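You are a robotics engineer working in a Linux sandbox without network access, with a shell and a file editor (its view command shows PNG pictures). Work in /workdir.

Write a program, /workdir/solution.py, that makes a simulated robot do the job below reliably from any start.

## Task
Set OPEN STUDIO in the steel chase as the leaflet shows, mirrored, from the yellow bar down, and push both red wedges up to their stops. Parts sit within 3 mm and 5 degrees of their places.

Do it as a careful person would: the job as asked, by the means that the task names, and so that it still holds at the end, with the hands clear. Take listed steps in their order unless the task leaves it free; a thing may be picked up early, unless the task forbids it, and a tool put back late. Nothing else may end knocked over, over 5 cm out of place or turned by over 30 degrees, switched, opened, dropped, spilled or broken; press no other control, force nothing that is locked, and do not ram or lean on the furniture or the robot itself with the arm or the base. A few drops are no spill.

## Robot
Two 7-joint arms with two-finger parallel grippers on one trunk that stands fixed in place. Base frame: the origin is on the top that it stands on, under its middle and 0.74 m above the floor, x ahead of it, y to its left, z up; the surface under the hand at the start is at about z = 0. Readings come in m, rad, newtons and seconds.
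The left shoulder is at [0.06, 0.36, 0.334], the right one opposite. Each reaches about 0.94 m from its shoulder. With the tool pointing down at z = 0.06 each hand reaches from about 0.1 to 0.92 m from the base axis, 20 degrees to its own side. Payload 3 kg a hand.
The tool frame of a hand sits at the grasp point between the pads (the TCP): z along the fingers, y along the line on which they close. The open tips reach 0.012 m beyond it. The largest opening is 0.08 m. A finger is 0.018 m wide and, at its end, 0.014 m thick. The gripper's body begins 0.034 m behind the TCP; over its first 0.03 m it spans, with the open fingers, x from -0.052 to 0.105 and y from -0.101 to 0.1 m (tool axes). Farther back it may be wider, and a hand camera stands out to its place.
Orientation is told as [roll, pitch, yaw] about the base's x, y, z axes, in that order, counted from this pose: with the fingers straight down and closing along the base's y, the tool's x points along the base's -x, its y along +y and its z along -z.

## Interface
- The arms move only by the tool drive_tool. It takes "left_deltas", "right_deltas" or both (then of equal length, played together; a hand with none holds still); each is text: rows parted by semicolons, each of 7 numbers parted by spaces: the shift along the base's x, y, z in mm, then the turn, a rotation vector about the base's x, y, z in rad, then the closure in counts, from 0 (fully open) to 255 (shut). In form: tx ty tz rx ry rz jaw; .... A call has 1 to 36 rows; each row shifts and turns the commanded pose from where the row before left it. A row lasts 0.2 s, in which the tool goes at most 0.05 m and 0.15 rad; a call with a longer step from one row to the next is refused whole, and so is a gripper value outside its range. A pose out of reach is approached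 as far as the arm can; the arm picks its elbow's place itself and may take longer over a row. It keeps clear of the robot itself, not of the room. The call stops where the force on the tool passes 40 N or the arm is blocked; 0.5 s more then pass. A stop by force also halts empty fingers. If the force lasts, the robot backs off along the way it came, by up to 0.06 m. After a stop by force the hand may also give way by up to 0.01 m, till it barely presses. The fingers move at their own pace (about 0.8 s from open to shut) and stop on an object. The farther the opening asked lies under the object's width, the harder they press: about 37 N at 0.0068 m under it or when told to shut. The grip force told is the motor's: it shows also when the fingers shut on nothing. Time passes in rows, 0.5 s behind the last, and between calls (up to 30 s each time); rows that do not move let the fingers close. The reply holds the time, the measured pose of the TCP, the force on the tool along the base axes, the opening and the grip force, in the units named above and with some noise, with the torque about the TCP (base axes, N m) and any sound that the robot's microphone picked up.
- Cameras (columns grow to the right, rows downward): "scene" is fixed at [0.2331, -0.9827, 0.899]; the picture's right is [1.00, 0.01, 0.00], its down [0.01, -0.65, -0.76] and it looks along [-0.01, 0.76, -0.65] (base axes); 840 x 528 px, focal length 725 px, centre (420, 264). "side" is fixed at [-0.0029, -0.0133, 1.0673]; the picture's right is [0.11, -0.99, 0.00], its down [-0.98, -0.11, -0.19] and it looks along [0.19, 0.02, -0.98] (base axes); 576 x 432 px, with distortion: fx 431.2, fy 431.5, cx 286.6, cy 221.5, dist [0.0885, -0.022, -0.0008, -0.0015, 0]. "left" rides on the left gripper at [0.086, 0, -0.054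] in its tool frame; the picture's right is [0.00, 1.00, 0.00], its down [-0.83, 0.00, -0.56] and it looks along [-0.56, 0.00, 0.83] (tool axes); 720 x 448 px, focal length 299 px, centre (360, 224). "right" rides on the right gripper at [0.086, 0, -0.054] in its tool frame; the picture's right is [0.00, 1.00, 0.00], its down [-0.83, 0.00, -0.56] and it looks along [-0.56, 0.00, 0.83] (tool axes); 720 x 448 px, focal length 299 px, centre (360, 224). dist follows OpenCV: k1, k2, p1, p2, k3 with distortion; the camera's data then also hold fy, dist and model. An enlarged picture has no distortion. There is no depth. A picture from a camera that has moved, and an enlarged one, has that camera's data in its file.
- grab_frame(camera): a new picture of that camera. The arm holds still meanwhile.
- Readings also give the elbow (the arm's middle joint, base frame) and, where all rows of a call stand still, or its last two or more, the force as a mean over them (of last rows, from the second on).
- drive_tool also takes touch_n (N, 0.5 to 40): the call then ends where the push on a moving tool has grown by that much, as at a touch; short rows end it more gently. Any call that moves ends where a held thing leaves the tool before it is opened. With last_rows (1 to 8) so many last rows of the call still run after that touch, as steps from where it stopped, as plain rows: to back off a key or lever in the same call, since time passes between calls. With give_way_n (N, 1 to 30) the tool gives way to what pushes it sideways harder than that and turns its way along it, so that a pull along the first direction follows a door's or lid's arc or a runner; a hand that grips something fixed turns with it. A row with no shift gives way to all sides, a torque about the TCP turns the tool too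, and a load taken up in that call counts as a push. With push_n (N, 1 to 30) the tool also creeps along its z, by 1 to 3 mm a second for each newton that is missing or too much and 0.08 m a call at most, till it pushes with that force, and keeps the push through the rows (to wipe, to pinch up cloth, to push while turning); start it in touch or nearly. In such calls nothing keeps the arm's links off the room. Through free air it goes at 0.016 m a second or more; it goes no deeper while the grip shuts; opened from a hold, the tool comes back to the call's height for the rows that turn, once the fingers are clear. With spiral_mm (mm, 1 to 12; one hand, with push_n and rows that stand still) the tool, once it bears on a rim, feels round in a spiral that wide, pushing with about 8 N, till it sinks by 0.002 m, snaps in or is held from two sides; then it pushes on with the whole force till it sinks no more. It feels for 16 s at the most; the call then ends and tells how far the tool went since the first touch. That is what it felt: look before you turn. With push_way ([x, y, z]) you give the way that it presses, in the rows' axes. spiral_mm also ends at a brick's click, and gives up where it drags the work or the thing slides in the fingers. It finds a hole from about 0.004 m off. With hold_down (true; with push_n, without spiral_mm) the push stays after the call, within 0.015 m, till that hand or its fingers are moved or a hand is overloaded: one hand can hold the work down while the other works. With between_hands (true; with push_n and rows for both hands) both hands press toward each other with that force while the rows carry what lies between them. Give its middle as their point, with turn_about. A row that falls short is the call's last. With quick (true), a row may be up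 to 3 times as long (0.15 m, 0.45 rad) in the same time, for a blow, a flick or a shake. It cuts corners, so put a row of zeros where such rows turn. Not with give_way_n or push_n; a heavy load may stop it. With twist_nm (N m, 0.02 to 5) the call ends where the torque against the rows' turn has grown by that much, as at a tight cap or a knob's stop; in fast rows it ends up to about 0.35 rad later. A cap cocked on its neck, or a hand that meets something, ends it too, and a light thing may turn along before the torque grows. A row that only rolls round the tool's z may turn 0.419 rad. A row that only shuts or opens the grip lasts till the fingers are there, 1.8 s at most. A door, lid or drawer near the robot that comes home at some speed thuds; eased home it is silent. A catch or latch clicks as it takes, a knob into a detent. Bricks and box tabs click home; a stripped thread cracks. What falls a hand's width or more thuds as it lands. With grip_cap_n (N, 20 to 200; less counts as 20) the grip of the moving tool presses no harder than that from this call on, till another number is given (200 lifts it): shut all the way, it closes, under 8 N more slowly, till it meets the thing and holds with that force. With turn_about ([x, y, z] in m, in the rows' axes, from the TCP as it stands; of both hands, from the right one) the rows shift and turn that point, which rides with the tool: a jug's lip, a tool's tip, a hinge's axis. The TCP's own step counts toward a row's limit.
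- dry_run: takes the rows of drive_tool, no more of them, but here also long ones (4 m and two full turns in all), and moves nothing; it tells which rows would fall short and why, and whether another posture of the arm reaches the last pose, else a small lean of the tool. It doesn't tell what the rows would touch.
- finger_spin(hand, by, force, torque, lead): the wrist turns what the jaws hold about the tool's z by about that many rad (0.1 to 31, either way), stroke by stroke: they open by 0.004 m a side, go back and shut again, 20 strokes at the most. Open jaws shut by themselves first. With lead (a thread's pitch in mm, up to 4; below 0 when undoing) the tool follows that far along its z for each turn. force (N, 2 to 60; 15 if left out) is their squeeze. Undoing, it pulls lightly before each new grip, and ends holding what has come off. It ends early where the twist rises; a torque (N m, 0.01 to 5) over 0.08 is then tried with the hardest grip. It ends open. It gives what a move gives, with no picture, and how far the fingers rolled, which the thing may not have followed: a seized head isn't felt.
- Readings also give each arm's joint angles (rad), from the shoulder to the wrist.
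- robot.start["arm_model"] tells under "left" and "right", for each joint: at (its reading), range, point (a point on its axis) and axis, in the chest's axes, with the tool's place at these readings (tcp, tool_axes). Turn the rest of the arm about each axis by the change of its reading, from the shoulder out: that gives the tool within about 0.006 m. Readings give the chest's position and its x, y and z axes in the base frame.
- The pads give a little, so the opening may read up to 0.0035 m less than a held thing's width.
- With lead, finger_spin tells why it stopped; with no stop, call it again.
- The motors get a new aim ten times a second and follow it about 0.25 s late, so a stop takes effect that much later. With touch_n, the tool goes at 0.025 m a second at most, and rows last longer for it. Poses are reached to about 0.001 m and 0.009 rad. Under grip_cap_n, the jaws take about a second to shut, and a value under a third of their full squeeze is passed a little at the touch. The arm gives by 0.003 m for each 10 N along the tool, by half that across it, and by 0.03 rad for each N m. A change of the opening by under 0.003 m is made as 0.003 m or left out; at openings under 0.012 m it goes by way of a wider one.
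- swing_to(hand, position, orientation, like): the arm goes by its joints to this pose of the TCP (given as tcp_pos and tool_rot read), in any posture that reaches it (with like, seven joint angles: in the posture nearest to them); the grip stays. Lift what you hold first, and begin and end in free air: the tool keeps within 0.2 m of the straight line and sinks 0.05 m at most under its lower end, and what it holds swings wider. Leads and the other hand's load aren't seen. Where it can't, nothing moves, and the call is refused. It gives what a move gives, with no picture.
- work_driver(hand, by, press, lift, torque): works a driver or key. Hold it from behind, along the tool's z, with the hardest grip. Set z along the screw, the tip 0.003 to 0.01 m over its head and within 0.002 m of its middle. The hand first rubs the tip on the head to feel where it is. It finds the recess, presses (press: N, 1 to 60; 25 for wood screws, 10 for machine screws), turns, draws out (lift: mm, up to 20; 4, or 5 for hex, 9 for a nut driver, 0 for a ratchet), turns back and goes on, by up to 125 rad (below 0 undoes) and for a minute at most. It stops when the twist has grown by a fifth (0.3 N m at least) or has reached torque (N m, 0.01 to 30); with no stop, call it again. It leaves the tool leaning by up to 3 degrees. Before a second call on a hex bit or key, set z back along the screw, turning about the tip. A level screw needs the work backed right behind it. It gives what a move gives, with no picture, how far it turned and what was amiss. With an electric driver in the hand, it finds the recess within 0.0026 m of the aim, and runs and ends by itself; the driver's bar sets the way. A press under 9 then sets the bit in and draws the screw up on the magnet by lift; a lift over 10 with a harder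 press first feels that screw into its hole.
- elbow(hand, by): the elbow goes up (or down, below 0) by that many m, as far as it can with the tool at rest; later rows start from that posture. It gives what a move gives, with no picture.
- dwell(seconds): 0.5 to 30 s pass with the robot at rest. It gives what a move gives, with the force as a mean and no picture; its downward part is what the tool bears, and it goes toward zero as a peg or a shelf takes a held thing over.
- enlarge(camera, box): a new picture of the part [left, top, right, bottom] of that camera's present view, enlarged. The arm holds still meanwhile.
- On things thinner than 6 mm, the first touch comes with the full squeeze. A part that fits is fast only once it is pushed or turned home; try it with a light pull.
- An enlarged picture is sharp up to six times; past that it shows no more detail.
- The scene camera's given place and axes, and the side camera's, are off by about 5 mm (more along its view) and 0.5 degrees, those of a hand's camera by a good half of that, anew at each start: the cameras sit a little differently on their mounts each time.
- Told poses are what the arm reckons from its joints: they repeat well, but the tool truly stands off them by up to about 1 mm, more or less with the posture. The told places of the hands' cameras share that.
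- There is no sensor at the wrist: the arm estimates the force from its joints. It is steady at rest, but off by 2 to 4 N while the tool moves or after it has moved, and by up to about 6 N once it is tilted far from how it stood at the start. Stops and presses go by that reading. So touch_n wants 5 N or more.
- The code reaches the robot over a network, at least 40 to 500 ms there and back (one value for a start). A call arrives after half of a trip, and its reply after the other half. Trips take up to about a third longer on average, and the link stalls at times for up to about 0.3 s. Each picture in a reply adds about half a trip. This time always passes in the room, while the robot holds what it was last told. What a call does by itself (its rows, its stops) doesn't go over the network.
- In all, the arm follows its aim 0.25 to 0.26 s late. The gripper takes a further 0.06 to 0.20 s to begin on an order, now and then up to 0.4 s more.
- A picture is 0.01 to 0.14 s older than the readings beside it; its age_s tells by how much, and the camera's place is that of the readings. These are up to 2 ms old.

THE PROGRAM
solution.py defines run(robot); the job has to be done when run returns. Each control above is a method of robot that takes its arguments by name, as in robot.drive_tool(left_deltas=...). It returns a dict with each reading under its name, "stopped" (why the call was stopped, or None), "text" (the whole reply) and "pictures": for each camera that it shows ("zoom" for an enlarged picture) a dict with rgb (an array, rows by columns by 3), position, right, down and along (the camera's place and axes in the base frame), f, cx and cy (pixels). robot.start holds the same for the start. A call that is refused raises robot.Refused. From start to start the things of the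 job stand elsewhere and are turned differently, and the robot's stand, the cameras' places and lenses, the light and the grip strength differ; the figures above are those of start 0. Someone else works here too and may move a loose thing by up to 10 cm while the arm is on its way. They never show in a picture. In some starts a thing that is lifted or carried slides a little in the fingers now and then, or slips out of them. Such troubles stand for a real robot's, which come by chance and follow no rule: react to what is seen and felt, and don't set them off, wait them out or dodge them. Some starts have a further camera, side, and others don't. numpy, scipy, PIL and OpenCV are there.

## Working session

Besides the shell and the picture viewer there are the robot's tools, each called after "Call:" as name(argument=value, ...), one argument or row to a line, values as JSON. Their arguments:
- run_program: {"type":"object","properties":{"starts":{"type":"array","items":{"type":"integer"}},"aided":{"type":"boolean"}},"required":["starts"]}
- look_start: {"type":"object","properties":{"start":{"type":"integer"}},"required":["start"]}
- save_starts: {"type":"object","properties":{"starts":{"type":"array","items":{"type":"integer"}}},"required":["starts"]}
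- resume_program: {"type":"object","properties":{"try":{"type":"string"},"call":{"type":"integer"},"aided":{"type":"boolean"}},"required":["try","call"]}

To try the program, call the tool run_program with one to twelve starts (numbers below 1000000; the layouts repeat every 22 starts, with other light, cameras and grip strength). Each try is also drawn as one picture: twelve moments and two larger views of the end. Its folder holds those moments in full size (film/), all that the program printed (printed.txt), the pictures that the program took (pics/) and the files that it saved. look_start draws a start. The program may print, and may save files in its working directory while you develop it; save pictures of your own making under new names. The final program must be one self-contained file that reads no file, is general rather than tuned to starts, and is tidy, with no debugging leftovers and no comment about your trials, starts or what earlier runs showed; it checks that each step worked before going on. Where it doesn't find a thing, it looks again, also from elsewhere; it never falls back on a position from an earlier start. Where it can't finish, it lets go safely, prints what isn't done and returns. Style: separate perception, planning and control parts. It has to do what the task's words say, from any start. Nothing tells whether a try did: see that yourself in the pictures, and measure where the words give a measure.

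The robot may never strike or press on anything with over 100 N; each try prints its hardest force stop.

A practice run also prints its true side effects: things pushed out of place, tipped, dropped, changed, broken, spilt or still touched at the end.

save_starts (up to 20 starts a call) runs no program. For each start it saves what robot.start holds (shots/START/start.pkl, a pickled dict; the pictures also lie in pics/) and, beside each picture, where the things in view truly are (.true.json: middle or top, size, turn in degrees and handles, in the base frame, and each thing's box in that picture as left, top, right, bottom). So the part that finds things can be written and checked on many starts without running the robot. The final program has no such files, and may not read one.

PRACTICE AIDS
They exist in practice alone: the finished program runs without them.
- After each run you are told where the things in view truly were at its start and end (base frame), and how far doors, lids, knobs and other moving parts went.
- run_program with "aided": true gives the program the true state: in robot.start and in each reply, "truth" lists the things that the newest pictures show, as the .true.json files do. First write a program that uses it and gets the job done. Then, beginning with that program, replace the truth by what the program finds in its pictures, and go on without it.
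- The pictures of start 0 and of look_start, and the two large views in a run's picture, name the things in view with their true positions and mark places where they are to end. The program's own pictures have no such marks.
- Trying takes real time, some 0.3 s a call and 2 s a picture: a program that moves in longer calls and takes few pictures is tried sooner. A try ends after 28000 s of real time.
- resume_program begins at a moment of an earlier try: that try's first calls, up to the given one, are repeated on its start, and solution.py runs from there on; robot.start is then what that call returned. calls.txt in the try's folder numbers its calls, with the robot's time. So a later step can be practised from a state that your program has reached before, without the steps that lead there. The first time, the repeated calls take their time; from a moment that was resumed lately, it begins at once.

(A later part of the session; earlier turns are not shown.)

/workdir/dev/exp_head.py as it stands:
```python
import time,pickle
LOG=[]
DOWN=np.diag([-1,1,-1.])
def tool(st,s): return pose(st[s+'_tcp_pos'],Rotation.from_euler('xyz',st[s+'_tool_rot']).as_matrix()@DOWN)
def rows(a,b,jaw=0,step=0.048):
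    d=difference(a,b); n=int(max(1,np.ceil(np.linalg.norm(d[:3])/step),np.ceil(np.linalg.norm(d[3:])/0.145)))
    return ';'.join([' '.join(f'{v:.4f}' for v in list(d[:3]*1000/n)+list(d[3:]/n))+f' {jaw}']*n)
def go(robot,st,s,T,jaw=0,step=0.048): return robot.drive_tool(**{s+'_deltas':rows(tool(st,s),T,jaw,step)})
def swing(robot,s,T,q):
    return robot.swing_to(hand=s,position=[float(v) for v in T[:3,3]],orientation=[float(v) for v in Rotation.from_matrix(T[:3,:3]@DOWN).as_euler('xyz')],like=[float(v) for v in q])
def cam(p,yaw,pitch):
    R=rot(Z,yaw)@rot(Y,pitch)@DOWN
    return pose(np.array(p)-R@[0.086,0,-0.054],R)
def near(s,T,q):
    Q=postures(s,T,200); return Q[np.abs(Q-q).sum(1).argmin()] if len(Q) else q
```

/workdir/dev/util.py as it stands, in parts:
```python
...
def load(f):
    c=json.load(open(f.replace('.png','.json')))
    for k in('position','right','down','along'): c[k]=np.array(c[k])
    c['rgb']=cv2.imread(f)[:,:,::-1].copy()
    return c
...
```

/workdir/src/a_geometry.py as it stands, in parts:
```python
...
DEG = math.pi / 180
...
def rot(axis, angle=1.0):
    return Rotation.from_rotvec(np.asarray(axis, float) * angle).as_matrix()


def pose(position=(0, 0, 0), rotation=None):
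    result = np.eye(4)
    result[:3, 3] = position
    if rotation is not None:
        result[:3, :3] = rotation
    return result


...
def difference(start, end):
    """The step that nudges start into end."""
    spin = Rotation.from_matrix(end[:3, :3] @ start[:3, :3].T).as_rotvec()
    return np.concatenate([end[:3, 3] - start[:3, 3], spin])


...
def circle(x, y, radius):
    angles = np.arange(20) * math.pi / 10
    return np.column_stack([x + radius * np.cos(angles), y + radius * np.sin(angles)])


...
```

View /workdir/pics/a.png

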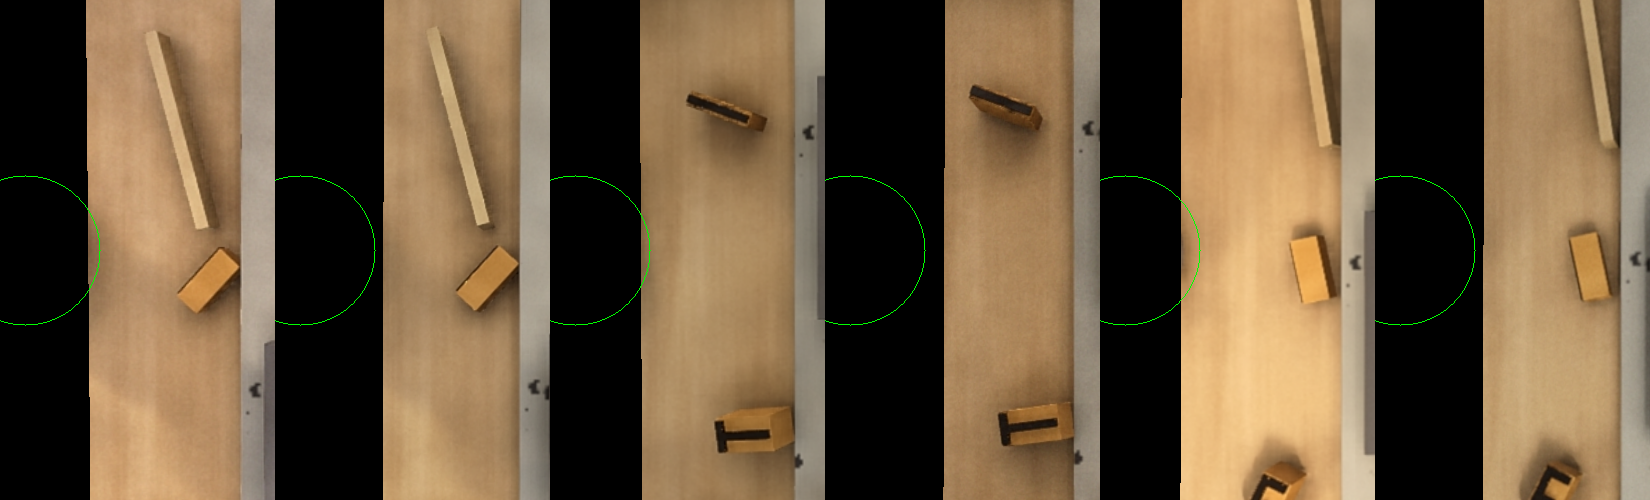

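View /workdir/pics/b.png

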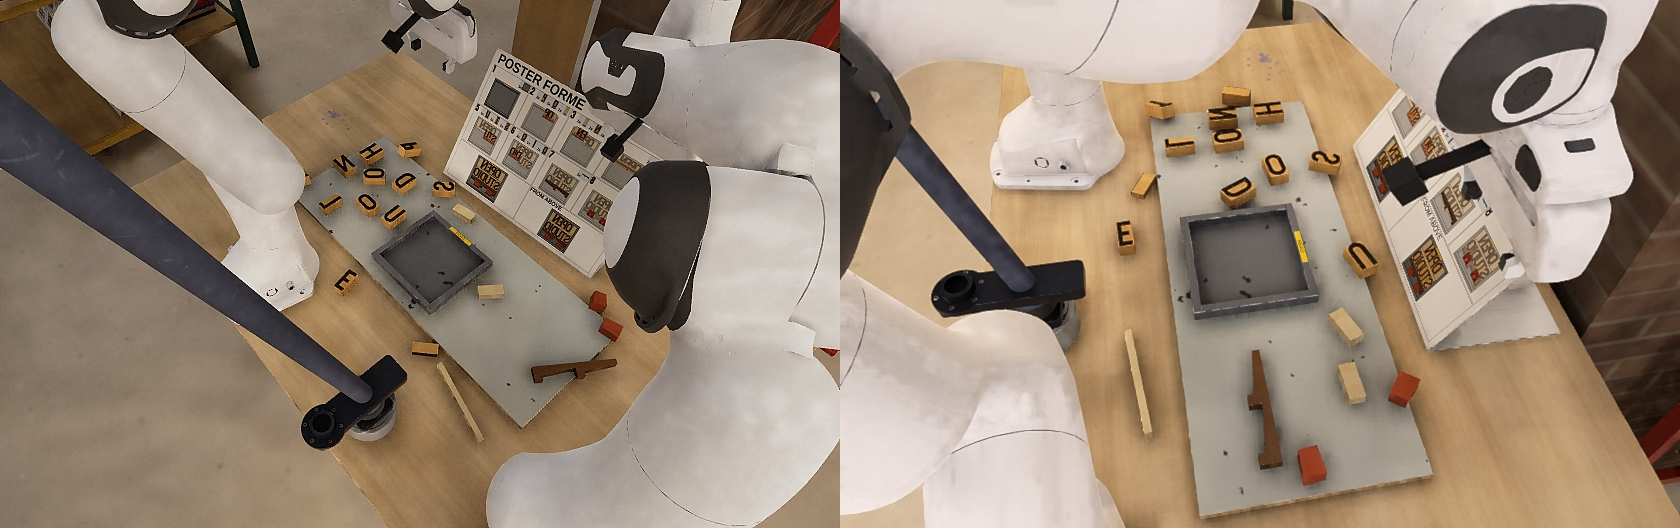

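```bash
cd /workdir && python3 - <<'EOF'
import json,numpy as np,cv2
def ray(n,u,v):
    c=json.load(open(f'shots/{n}/pics/000_scene.json'))
    d=np.array(c['along'])+np.array(c['right'])*(u-c['cx'])/c['f']+np.array(c['down'])*(v-c['cy'])/c['f']
    return np.array(c['position']),d/np.linalg.norm(d)
def tri(*rs):
    A=sum(np.eye(3)-np.outer(d,d) for p,d in rs); b=sum((np.eye(3)-np.outer(d,d))@p for p,d in rs); x=np.linalg.solve(A,b)
    return x.round(3),[round(float(np.linalg.norm(np.cross(x-p,d))),4) for p,d in rs]
print(tri(ray(1,392,354),ray(7,241,260)),tri(ray(1,408,376),ray(7,245,288)),tri(ray(1,322,424),ray(7,119,284)),tri(ray(1,362,395),ray(7,180,280)))
ims=[cv2.resize(cv2.imread('shots/1/pics/000_scene.png')[320:470,270:450],None,fx=4,fy=4,interpolation=cv2.INTER_CUBIC),cv2.resize(cv2.imread('shots/7/pics/000_scene.png')[220:370,80:260],None,fx=4,fy=4,interpolation=cv2.INTER_CUBIC)]
for n,im,o in((1,ims[0],(270,320)),(7,ims[1],(80,220))):
    c=json.load(open(f'shots/{n}/pics/000_scene.json'))
    def pr(P):
        q=np.array(P)-c['position']; z=q@c['along']; return tuple(int(v) for v in((q@c['right']/z*c['f']+c['cx']-o[0])*4,(q@c['down']/z*c['f']+c['cy']-o[1])*4))
    for a in np.arange(0,6.28,0.15): cv2.circle(im,pr([0.04*np.cos(a),0.04*np.sin(a),0]),2,(0,255,0),-1)
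cv2.imwrite('pics/a.png',np.hstack(ims))
EOF
```

```text
(array([0.068, 0.021, 0.112]), [0.0003, 0.0003]) (array([ 0.068, -0.02 ,  0.102]), [0.0033, 0.0033]) (array([-0.085,  0.004,  0.115]), [0.0035, 0.0035]) (array([-0.01 ,  0.   ,  0.111]), [0.0027, 0.0027])
```

View /workdir/pics/a.png

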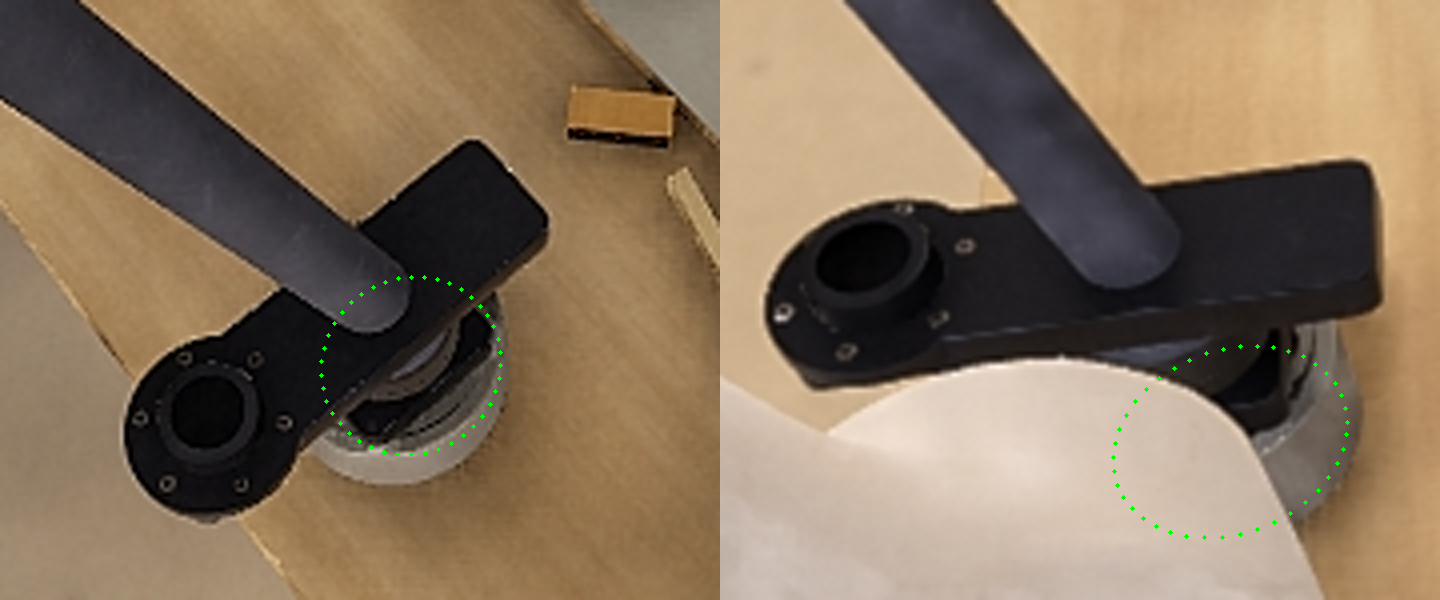

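```bash
cd /workdir && cat > dev/exp_mast.py <<'EOF'
import re
def leg(a,b,jaw): d=difference(a,b); return ' '.join(f'{v:.4f}' for v in list(d[:3]*1000)+list(d[3:]))+f' {jaw}'
def run(robot):
    st=robot.start; out=[]
    st=go(robot,st,'left',pose([0.4,0.56,0.3],DOWN)); st=go(robot,st,'right',pose([0.33,-0.02,0.15],DOWN))
    T0=tool(st,'right')
    for y in (-0.08,-0.03,0.02,0.07):
        for yaw in (-135,-90,-45,0,45):
            for z,tl in((0.018,0),(0.018,25),(0.08,0)):
                R=rot(Y,tl*DEG)@rot(Z,yaw*DEG)@DOWN
                A=pose([0.27,y,z],R); B=pose([0.0,y,z],R)
                try: r=robot.dry_run(right_deltas=leg(T0,A,0)+';'+leg(A,B,0))['text']
                except Exception as e: r=str(e)
                out.append((y,yaw,z,tl,R,r))
    for jaw in (0,200):
        R=rot(Z,-48*DEG)@rot(Y,40*DEG)@DOWN
        A=pose([0.25,0.15,0.03],R); B=pose([0.067,0.354,0.03],R)
        print(jaw,robot.dry_run(right_deltas=leg(T0,A,jaw)+';'+leg(A,B,jaw))['text'][:300])
    pickle.dump(out,open('log.pkl','wb'))
    print(out[0][-1]); print(out[20][-1])
EOF
cat src/a_geometry.py dev/exp_head.py dev/exp_mast.py > solution.py
```

```text
(no output)
```

Call:
run_program(
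  starts=[1],
)

```text
start 1: the program ran to its end; ended at 13 s after 64 calls; force stops 0; side effects: none; picture: runs/013_start1/film.png
truly, at the start (base frame, m): spacing block middle [0.331, 0.025, 0.021], turned -127.0 degrees; letter o sort middle [0.285, 0.362, 0.024], turned 179.0 degrees; letter p sort middle [0.469, 0.434, 0.021], turned 86.0 degrees; letter e sort middle [0.13, 0.238, 0.012], turned 103.0 degrees; letter n sort middle [0.317, 0.49, 0.024], turned 179.0 degrees; spacing block middle [0.431, 0.203, 0.021], turned -170.0 degrees; letter s sort middle [0.444, 0.284, 0.024], turned 44.0 degrees; letter t sort middle [0.225, 0.532, 0.02], turned 163.0 degrees; letter u sort middle [0.307, 0.297, 0.024], turned -86.0 degrees; letter d sort middle [0.389, 0.358, 0.024], turned -89.0 degrees; letter i sort middle [0.154, 0.023, 0.006], turned -15.0 degrees; letter o sort middle [0.35, 0.419, 0.024], turned 49.0 degrees; reglet strip middle [0.133, -0.093, 0.008], turned 75.0 degrees; stepped foot stick middle [0.328, -0.194, 0.019], turned 144.0 degrees; quoin wedge middle [0.476, -0.13, 0.018], turned 34.0 degrees; quoin wedge middle [0.442, -0.186, 0.023], turned 107.0 degrees
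truly, at the end (base frame, m): spacing block middle [0.331, 0.025, 0.021], turned -127.0 degrees; letter o sort middle [0.285, 0.362, 0.024], turned 179.0 degrees; letter p sort middle [0.469, 0.434, 0.021], turned 86.0 degrees; letter e sort middle [0.13, 0.238, 0.012], turned 103.0 degrees; letter n sort middle [0.317, 0.49, 0.024], turned 179.0 degrees; spacing block middle [0.431, 0.203, 0.021], turned -170.0 degrees; letter s sort middle [0.444, 0.284, 0.024], turned 44.0 degrees; letter t sort middle [0.225, 0.532, 0.02], turned 163.0 degrees; letter u sort middle [0.307, 0.297, 0.024], turned -86.0 degrees; letter d sort middle [0.389, 0.358, 0.024], turned -89.0 degrees; letter i sort middle [0.154, 0.023, 0.006], turned -15.0 degrees; letter o sort middle [0.35, 0.419, 0.024], turned 49.0 degrees; reglet strip middle [0.133, -0.093, 0.008], turned 75.0 degrees; stepped foot stick middle [0.328, -0.194, 0.019], turned 144.0 degrees; quoin wedge middle [0.476, -0.13, 0.018], turned 34.0 degrees; quoin wedge middle [0.442, -0.186, 0.023], turned 107.0 degrees
0 right hand would fall short: row 2 (row 2: the arm would meet the robot's body; short by 0.137 m and 0.0 rad; no clear posture reaches the last pose from here)
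200 right hand would fall short: row 2 (row 2: the arm would meet the robot's body; short by 0.137 m and 0.0 rad; no clear posture reaches the last pose from here)
right hand would fall short: row 1, 2 (row 1: the arm would meet the robot's body; short by 0.014 m and 0.209 rad; no clear posture reaches the last pose from here)
right hand would fall short: row 2 (row 2: joint 1, 7 at its end (1 is at the shoulder); short by 0.157 m and 0.0 rad; no clear posture reaches the last pose from here)
```

```bash
cd /workdir; ls; wc -l src/*.py dev/*.py
```

```text
dev
mont.py
pics
runs
shots
solution.py
src
start0
stats.py
  141 src/a_geometry.py
  234 src/b_things.py
  187 src/c1_views.py
  103 src/c2_fixtures.py
  299 src/c3_parts.py
   62 src/d_kinematics.py
  133 src/e_body.py
  114 src/f_grasps.py
   19 dev/body.py
   89 dev/calib.py
   44 dev/collect_survey.py
   33 dev/data.py
   15 dev/exp_head.py
   20 dev/exp_mast.py
   41 dev/exp_probe.py
   47 dev/exp_reach.py
   13 dev/glyphs.py
   32 dev/hard.py
   11 dev/mk_probe.py
   17 dev/mk_reach.py
    6 dev/mod.py
    7 dev/show_survey.py
    9 dev/t_crop.py
   33 dev/t_detect.py
   27 dev/t_dims.py
   16 dev/t_leaf.py
   10 dev/t_mast.py
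   14 dev/t_one.py
   15 dev/t_plan0.py
   24 dev/t_plan1.py
   13 dev/t_plan2.py
   14 dev/t_show.py
   10 dev/util.py
 1852 total
```

```bash
cd /workdir; cat src/a_geometry.py src/b_things.py
```

```text
import functools
import itertools
import math
from dataclasses import dataclass, field, replace

import cv2
import numpy as np
from scipy import ndimage
from scipy.optimize import least_squares
from scipy.spatial.transform import Rotation

# =====================================================================================
# Geometry.  Lengths are in metres, angles in radians, poses are 4 x 4 matrices.
# =====================================================================================

MM = 1e-3
DEG = math.pi / 180
X, Y, Z = np.eye(3)


def rot(axis, angle=1.0):
    return Rotation.from_rotvec(np.asarray(axis, float) * angle).as_matrix()


def pose(position=(0, 0, 0), rotation=None):
    result = np.eye(4)
    result[:3, 3] = position
    if rotation is not None:
        result[:3, :3] = rotation
    return result


def turn(axis, angle):
    return pose(rotation=rot(axis, angle))


def inverse(frame):
    back = frame[:3, :3].T
    return pose(-back @ frame[:3, 3], back)


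def apply(frame, points):
    return np.asarray(points, float) @ frame[:3, :3].T + frame[:3, 3]


def carried(frames, points):
    """Points as each of a stack of frames carries them."""
    return np.float32(points) @ np.float32(frames[..., :3, :3]).swapaxes(-1, -2) + np.float32(frames[..., None, :3, 3])


def stacked(positions, rotations):
    frames = np.tile(np.eye(4), (len(positions), 1, 1))
    frames[:, :3, :3], frames[:, :3, 3] = rotations, positions
    return frames


def shifted(frames, shift):
    frames = frames.copy()
    frames[..., :3, 3] += shift
    return frames


def nudged(frame, step):
    """The frame shifted by step[:3] and turned about its own origin by step[3:]."""
    return pose(frame[:3, 3] + step[:3], rot(step[3:]) @ frame[:3, :3])


def difference(start, end):
    """The step that nudges start into end."""
    spin = Rotation.from_matrix(end[:3, :3] @ start[:3, :3].T).as_rotvec()
    return np.concatenate([end[:3, 3] - start[:3, 3], spin])


def apart(start, end):
    """Distance and angle between two poses."""
    step = difference(start, end)
    return np.linalg.norm(step[:3]), np.linalg.norm(step[3:])


def unit(vector):
    return vector / (np.linalg.norm(vector, axis=-1, keepdims=True) + 1e-12)


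def turn_between(source, target):
    """The shortest rotation that takes one unit vector to another."""
    axis = np.cross(source, target)
    return rot(unit(axis), math.atan2(np.linalg.norm(axis), source @ target))


def heading(direction):
    return math.atan2(direction[1], direction[0])


def rectangle(x0, x1, y0, y1):
    return np.array([(x0, y0), (x1, y0), (x1, y1), (x0, y1)], float)


def circle(x, y, radius):
    angles = np.arange(20) * math.pi / 10
    return np.column_stack([x + radius * np.cos(angles), y + radius * np.sin(angles)])


class Prism:
    """An outline (anticlockwise, in x and y) raised from z = low to z = high."""

    def __init__(self, outline, low, high):
        self.outline, self.low, self.high = np.asarray(outline, float), low, high
        count = len(self.outline)
        self.foot = np.column_stack([self.outline, np.full(count, low)])
        self.top = np.column_stack([self.outline, np.full(count, high)])
        self.corners = np.vstack([self.foot, self.top])
        self.sides = np.cross(unit(np.roll(self.foot, -1, 0) - self.foot), Z)
        self.normals = np.vstack([self.sides, Z, -Z])
        self.offsets = np.append((self.sides * self.foot).sum(1), [high, -low])

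    def edges(self):
        """Each edge as its two ends and the normals of the two faces that meet in it."""
        for i, side in enumerate(self.sides):
            j = (i + 1) % len(self.sides)
            yield self.top[i], self.top[j], Z, side
            yield self.foot[i], self.foot[j], -Z, side
            yield self.foot[j], self.top[j], side, self.sides[j]

    def distance(self, points):
        """Signed distance of points from a convex prism (never overestimated)."""
        return (points @ self.normals.T - self.offsets).max(-1)

    def blocks(self, points, eye):
        """Whether a convex prism lies between each point and the eye."""
        rate = (eye - points) @ self.normals.T
        room = self.offsets - points @ self.normals.T - 0.15 * MM
        share = room / np.where(abs(rate) < 1e-12, 1e-12, rate)
        enter = np.where(rate < 0, share, 0).max(1)
        leave = np.where(rate >= 0, share, 1).min(1)
        return enter < leave


def box(x0, x1, y0, y1, z0, z1):
    """A box, given in millimetres."""
    return Prism(rectangle(x0, x1, y0, y1) * MM, z0 * MM, z1 * MM)

# =====================================================================================
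# The things of the job.  In each thing's own frame, as it lies in the finished forme,
# x points to the right, y to the yellow head bar and z up.
# =====================================================================================

SLAB_TOP, CHASE_FLOOR = 12 * MM, 15 * MM
CHASE_WIDTH, CHASE_LENGTH, WALL_HEIGHT, WALL_THICKNESS = 159.6 * MM, 152.6 * MM, 14 * MM, 12 * MM
SORT_WIDTHS = dict(O=31, P=26, E=24, N=32, S=28, T=27, U=29, D=30, I=12, H=31, L=23)
STROKE = 6.7
ANY_EDGE, DARK_INSIDE = 0, 1


def arc(x, y, radius, start, end):
    angles = np.radians(np.linspace(start, end, 7))
    return list(zip(x + radius * np.cos(angles), y + radius * np.sin(angles)))


def glyph_strokes(letter):
    """The middle lines of a mirrored letter, in millimetres."""
    a, b = (SORT_WIDTHS[letter] - 3 - STROKE) / 2, 24 - STROKE / 2
    stem, other_stem = [(a, -24), (a, 24)], [(-a, -24), (-a, 24)]
    top, foot = [(-20, b), (20, b)], [(-20, -b), (20, -b)]
    return {
        "O": [arc(0, b - a, a, 0, 180) + arc(0, a - b, a, 180, 360) + [(a, b - a)]],
        "P": [stem, [(a, b)] + arc(6 - a, b - 6, 6, 90, 180) + arc(6 - a, 4, 6, 180, 270) + [(a, -2)]],
        "E": [stem, top, foot, [(a, 0), (-7.5, 0)]],
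        "N": [stem, other_stem, [(-a - 1.5, -27), (a + 1.5, 27)]],
        "S": [arc(0, b - a, a, 180, 0) + [(5.6, 3), (-5.6, -3)] + arc(0, a - b, a, 180, 360)],
        "T": [top, [(0, -24), (0, 24)]],
        "U": [[(-a, 24)] + arc(0, a - b, a, 180, 360) + [(a, 24)]],
        "D": [stem, [(a, b)] + arc(12 - a, b - 12, 12, 90, 180) + arc(12 - a, 12 - b, 12, 180, 270) + [(a, -b)]],
        "I": [[(0, -24), (0, 24)]],
        "H": [stem, other_stem, [(-a, 0), (a, 0)]],
        "L": [stem, foot],
    }[letter]


def glyph_outlines(letter):
    """The borders of the raised face of a sort, with the face to their left."""
    scale, half = 10, np.array([SORT_WIDTHS[letter] / 2 - 1.5, 24])
    face = np.zeros((2 * half[::-1] * scale).astype(int), np.uint8)
    for line in glyph_strokes(letter):
        line = (np.array(line, float) + half) * scale - 0.5
        for start, end in zip(line, line[1:]):
            aside = unit(end - start)[::-1] * (1, -1) * (STROKE * scale - 1) / 2
            cv2.fillConvexPoly(face, np.int32(np.round([start + aside, end + aside, end - aside, start - aside])), 1)
        for joint in np.int32(np.round(line[1:-1])):
            cv2.circle(face, tuple(joint), int(STROKE * scale / 2), 1, -1)
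    borders, _ = cv2.findContours(face, cv2.RETR_LIST, cv2.CHAIN_APPROX_NONE)
    return [((cv2.approxPolyDP(border, 2.5, True)[::-1, 0] + 0.5) / scale - half) * MM
            for border in borders if cv2.contourArea(border) > scale ** 2]


def covered(outlines, points, margin=0.0):
    """Which points (x, y) lie in the area that the outlines enclose, or within a margin of it."""
    depths = np.array([[cv2.pointPolygonTest(np.float32(outline / MM), tuple(point / MM), True)
                        for point in points] for outline in outlines]).reshape(len(outlines), len(points))
    return ((depths > 0).sum(0) % 2 == 1) | (abs(depths) < margin / MM).any(0)


class Edges:
    """Points along edges, each with its direction, the normals of its two faces and its look."""

    def __init__(self, edges, pitch=3 * MM):
        rows = []
        for start, end, first, second, look in edges:
            count = max(1, round(math.dist(start, end) / pitch))
            for share in (np.arange(count) + 0.5) / count:
                rows.append([*(start + share * (end - start)), *unit(end - start), *first, *second, look])
        rows = np.array(rows)
        self.points, self.ways, self.first, self.second = (rows[:, i:i + 3] for i in range(0, 12, 3))
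        self.looks = rows[:, 12]


def plain(edges):
    return [(*edge, ANY_EDGE) for edge in edges]


class Kind:
    """The shape and colour of a part, about the middle of the box that bounds it.

    Its pinches are the blocks within it that can be gripped, each with the axis to close along.
    """

    def __init__(self, name, colour, outline, height, pieces=(), letter=False, half_turns=(), pinches=()):
        self.name, self.colour = name, colour
        outline = np.array(outline, float) * MM
        self.size = np.append(np.ptp(outline, axis=0), height * MM)
        low, high = -self.size[2] / 2, self.size[2] / 2
        self.solids = [Prism(np.array(piece) * MM, low, high) for piece in pieces] or [Prism(outline, low, high)]
        self.glyph = glyph_outlines(name) if letter else []
        self.body = Prism(outline, low, high - 2.5 * MM * letter)
        self.corners = Prism(outline, low, high).corners
        self.pinches = pinches or [pinch for pinch in ((self.body, 0), (self.body, 1), (self.solids[0], 2))
                                   if self.size[pinch[1]] < 60 * MM]
        self.self_screens = self.solids if pieces else [self.body] * letter
        self.symmetries = [np.eye(4)] + [turn(axis, math.pi) for axis in half_turns]
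        edges = plain(self.body.edges())
        for border in self.glyph:
            edges += [(*edge, DARK_INSIDE) for edge in Prism(border, self.body.high, high).edges()
                      if edge[0][2] == edge[1][2]]
        self.edges = Edges(edges)
        self.frame_points = np.vstack([self.corners, Edges(plain(Prism(outline, low, high).edges()), 7 * MM).points])
        self.skin, self.skin_normals, self.skin_areas, self.skin_inked = self.sample_skin(3.4 * MM)
        self.skin_faces = np.float32(self.skin_normals @ self.body.normals.T > 0.999)

    def sample_skin(self, pitch):
        """Points spread over all faces: their places, normals, areas and whether they are inked."""
        def steps(length):
            count = max(2, round(length / pitch))
            return (np.arange(count) + 0.5) / count

        body, rows = self.body, []
        plan = (np.array(list(itertools.product(steps(self.size[0]), steps(self.size[1])))) - 0.5) * self.size[:2]
        cell = self.size[0] * self.size[1] / len(plan)
        plan = plan[covered([body.outline], plan)]
        for point, inked in zip(plan, covered(self.glyph, plan)):
            rows += [[*point, self.size[2] / 2 if inked else body.high, *Z, cell, inked], [*point, body.low, *-Z, cell, 0]]
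        for start, end, normal in zip(body.foot, np.roll(body.foot, -1, 0), body.sides):
            length, height = math.dist(start, end), body.high - body.low
            shares = list(itertools.product(steps(length), steps(height)))
            for along, up in shares:
                rows.append([*(start + along * (end - start) + up * height * Z), *normal, length * height / len(shares), 0])
            if self.glyph:
                rim = start + steps(length)[:, None] * (end - start) + (height + 1.25 * MM) * Z - 2 * MM * normal
                for point in rim[covered(self.glyph, rim[:, :2], 2 * MM)]:
                    rows.append([*point, *normal, length * 2.5 * MM / len(rim), 1])
        rows = np.array(rows)
        return rows[:, :3], rows[:, 3:6], rows[:, 6], rows[:, 7] > 0


def centred(width, length):
    return rectangle(-width / 2, width / 2, -length / 2, length / 2)


SORTS = {letter: Kind(letter, "boxwood", centred(width, 50), 23, letter=True, half_turns=[Z] * (letter in "ONSIH"))
         for letter, width in SORT_WIDTHS.items()}
SPACER = Kind("spacing block", "pale", centred(22, 50), 17, half_turns=[X, Y, Z])
REGLET = Kind("reglet", "pale", centred(157, 10), 16, half_turns=[X, Y, Z])
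WEDGE = Kind("wedge", "red", [(-18, -14), (18, -14), (18, 9.5), (-18, 14)], 22,
             pinches=[(box(-18, 18, -14, 9.5, -11, 11), 0), (box(-12, 12, -14, 12, -11, 11), 1),
                      (box(-18, 18, -14, 9.5, -11, 11), 2)])
STICK = Kind("foot stick", "brown",
             [(-78.5, 13.5), (-78.5, 3.5), (-14.5, -4.5), (-14.5, -13.5), (0, -13.5), (0, 3.5), (64, -4.5),
              (64, -13.5), (78.5, -13.5), (78.5, 13.5)], 14,
             pieces=[[(-78.5, 3.5), (-14.5, -4.5), (-14.5, 13.5), (-78.5, 13.5)], rectangle(-14.5, 0, -13.5, 13.5),
                     [(0, 3.5), (64, -4.5), (64, 13.5), (0, 13.5)], rectangle(64, 78.5, -13.5, 13.5)],
             pinches=[(box(-14.5, 0, -13.5, -4.5, -7, 7), 0), (box(-14.5, 0, -13.5, 13.5, -7, 7), 1),
                      (box(64, 78.5, -13.5, 13.5, -7, 7), 1), (box(-65, -35, 0, 13.5, -7, 7), 1),
                      (box(20, 45, -0.5, 13.5, -7, 7), 1), (box(-60, 60, 0, 13.5, -7, 7), 2)])


class Fixture:
    """Something that is seen and kept clear of, but never picked up."""

    def __init__(self, name, solids, edges=()):
        self.name, self.edges = name, Edges(plain(edges), 5 * MM) if edges else None
        self.solids = self.self_screens = solids


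def chase_shape():
    """The chase, about the middle of its floor."""
    x, y, wall = CHASE_WIDTH / 2, CHASE_LENGTH / 2, WALL_THICKNESS
    bars = [(-x - wall, -x, -y - wall, y + wall), (x, x + wall, -y - wall, y + wall),
            (-x, x, -y - wall, -y), (-x, x, y, y + wall)]
    outside = Prism(centred(2 * (x + wall), 2 * (y + wall)), SLAB_TOP - CHASE_FLOOR, WALL_HEIGHT)
    inside = list(Prism(centred(2 * x, 2 * y), 0, WALL_HEIGHT).edges())
    label = Prism(rectangle(-30, 30, -3.75, 3.75) * MM + (0, y + wall / 2), 0, WALL_HEIGHT)
    edges = list(outside.edges()) + [(start, end, Z, Z) for start, end, *_ in list(label.edges())[::3]]
    edges += [(start, end, Z, -side) for start, end, _, side in inside[::3]]
    solids = [Prism(rectangle(*bar), outside.low, WALL_HEIGHT) for bar in bars] + [Prism(outside.outline, outside.low, 0)]
    return Fixture("chase", solids, edges)


CHASE = chase_shape()
SLAB_BOX = box(-360, 360, -140, 140, -12, 0)
SLAB = Fixture("slab", [SLAB_BOX], list(SLAB_BOX.edges()))
LEAFLET = Fixture("leaflet", [Prism([(0, 0), (0.25, 0), (0.15, 0.26)], -0.212, 0.212)])
FINGER_SHAPE = Fixture("finger", [box(0, 16, -8, 13, -10, 10),
                                  Prism(np.array([(0, -36), (29, -36), (29, -21), (16, -6), (0, -6)]) * MM, -12 * MM, 12 * MM)])
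TABLE = Fixture("table", [box(-500, 1200, -1200, 1200, -100, 0)])
ROBOT_FEET = Fixture("robot", [Prism(circle(0.06, y, 0.078), 0, 0.3) for y in (-0.36, 0.36)] + [Prism(circle(0, 0, 0.06), 0, 1)])
KEEP_CLEAR = Fixture("robot", [Prism(circle(0.067, y, 0.0965), 0.028, 0.19) for y in (-0.354, 0.354)])


@dataclass(eq=False)
class Thing:
    kind: object
    pose: np.ndarray = field(default_factory=lambda: np.eye(4))
    merits: dict = field(default_factory=dict)
    inspected: bool = False

    @property
    def middle(self):
        return self.pose[:3, 3]

    @property
    def corners(self):
        return apply(self.pose, self.kind.corners)


@dataclass(eq=False)
class Slot:
    """A part's place in the chase (home), where it is lowered (entry) and where it is let go (drop)."""
    kind: Kind
    home: np.ndarray
    entry: np.ndarray
    drop: np.ndarray


def forme():
    """The slots in the order of the leaflet.  Type reads mirrored, so each line starts on the right."""
    slots, right, head = [], CHASE_WIDTH / 2, CHASE_LENGTH / 2

    def add(kind, x, y, entry, drop):
        home = pose([x, y, kind.size[2] / 2])
        slots.append(Slot(kind, home, shifted(home, np.append(entry, 0) * MM), shifted(home, np.append(drop, 0) * MM)))

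    for line in ([SPACER, *map(SORTS.get, "OPEN"), SPACER], [REGLET], [*map(SORTS.get, "STUDIO")]):
        edge, y = right, head - line[0].size[1] / 2
        for kind in line[:-1]:
            add(kind, edge - kind.size[0] / 2, y, (-2.5, -FINGER_ROOM), (0, -FINGER_ROOM))
            edge -= kind.size[0]
        add(line[-1], (edge - right) / 2, y, (0, -FINGER_ROOM), (0, -FINGER_ROOM))
        head -= line[0].size[1]
    stick = right - STICK.size[0] / 2
    add(STICK, stick, head - STICK.size[1] / 2, (-stick / MM, -2.5), (0, 0))
    for stop in STICK_STOPS:
        add(WEDGE, stick + stop - WEDGE.size[0] / 2, (WEDGE.size[1] - CHASE_LENGTH + MM) / 2, (-22, 1.4), (-22, 1.4))
    return slots


FINGER_ROOM = 21
STICK_STOPS = (64 * MM, -14.5 * MM)
```

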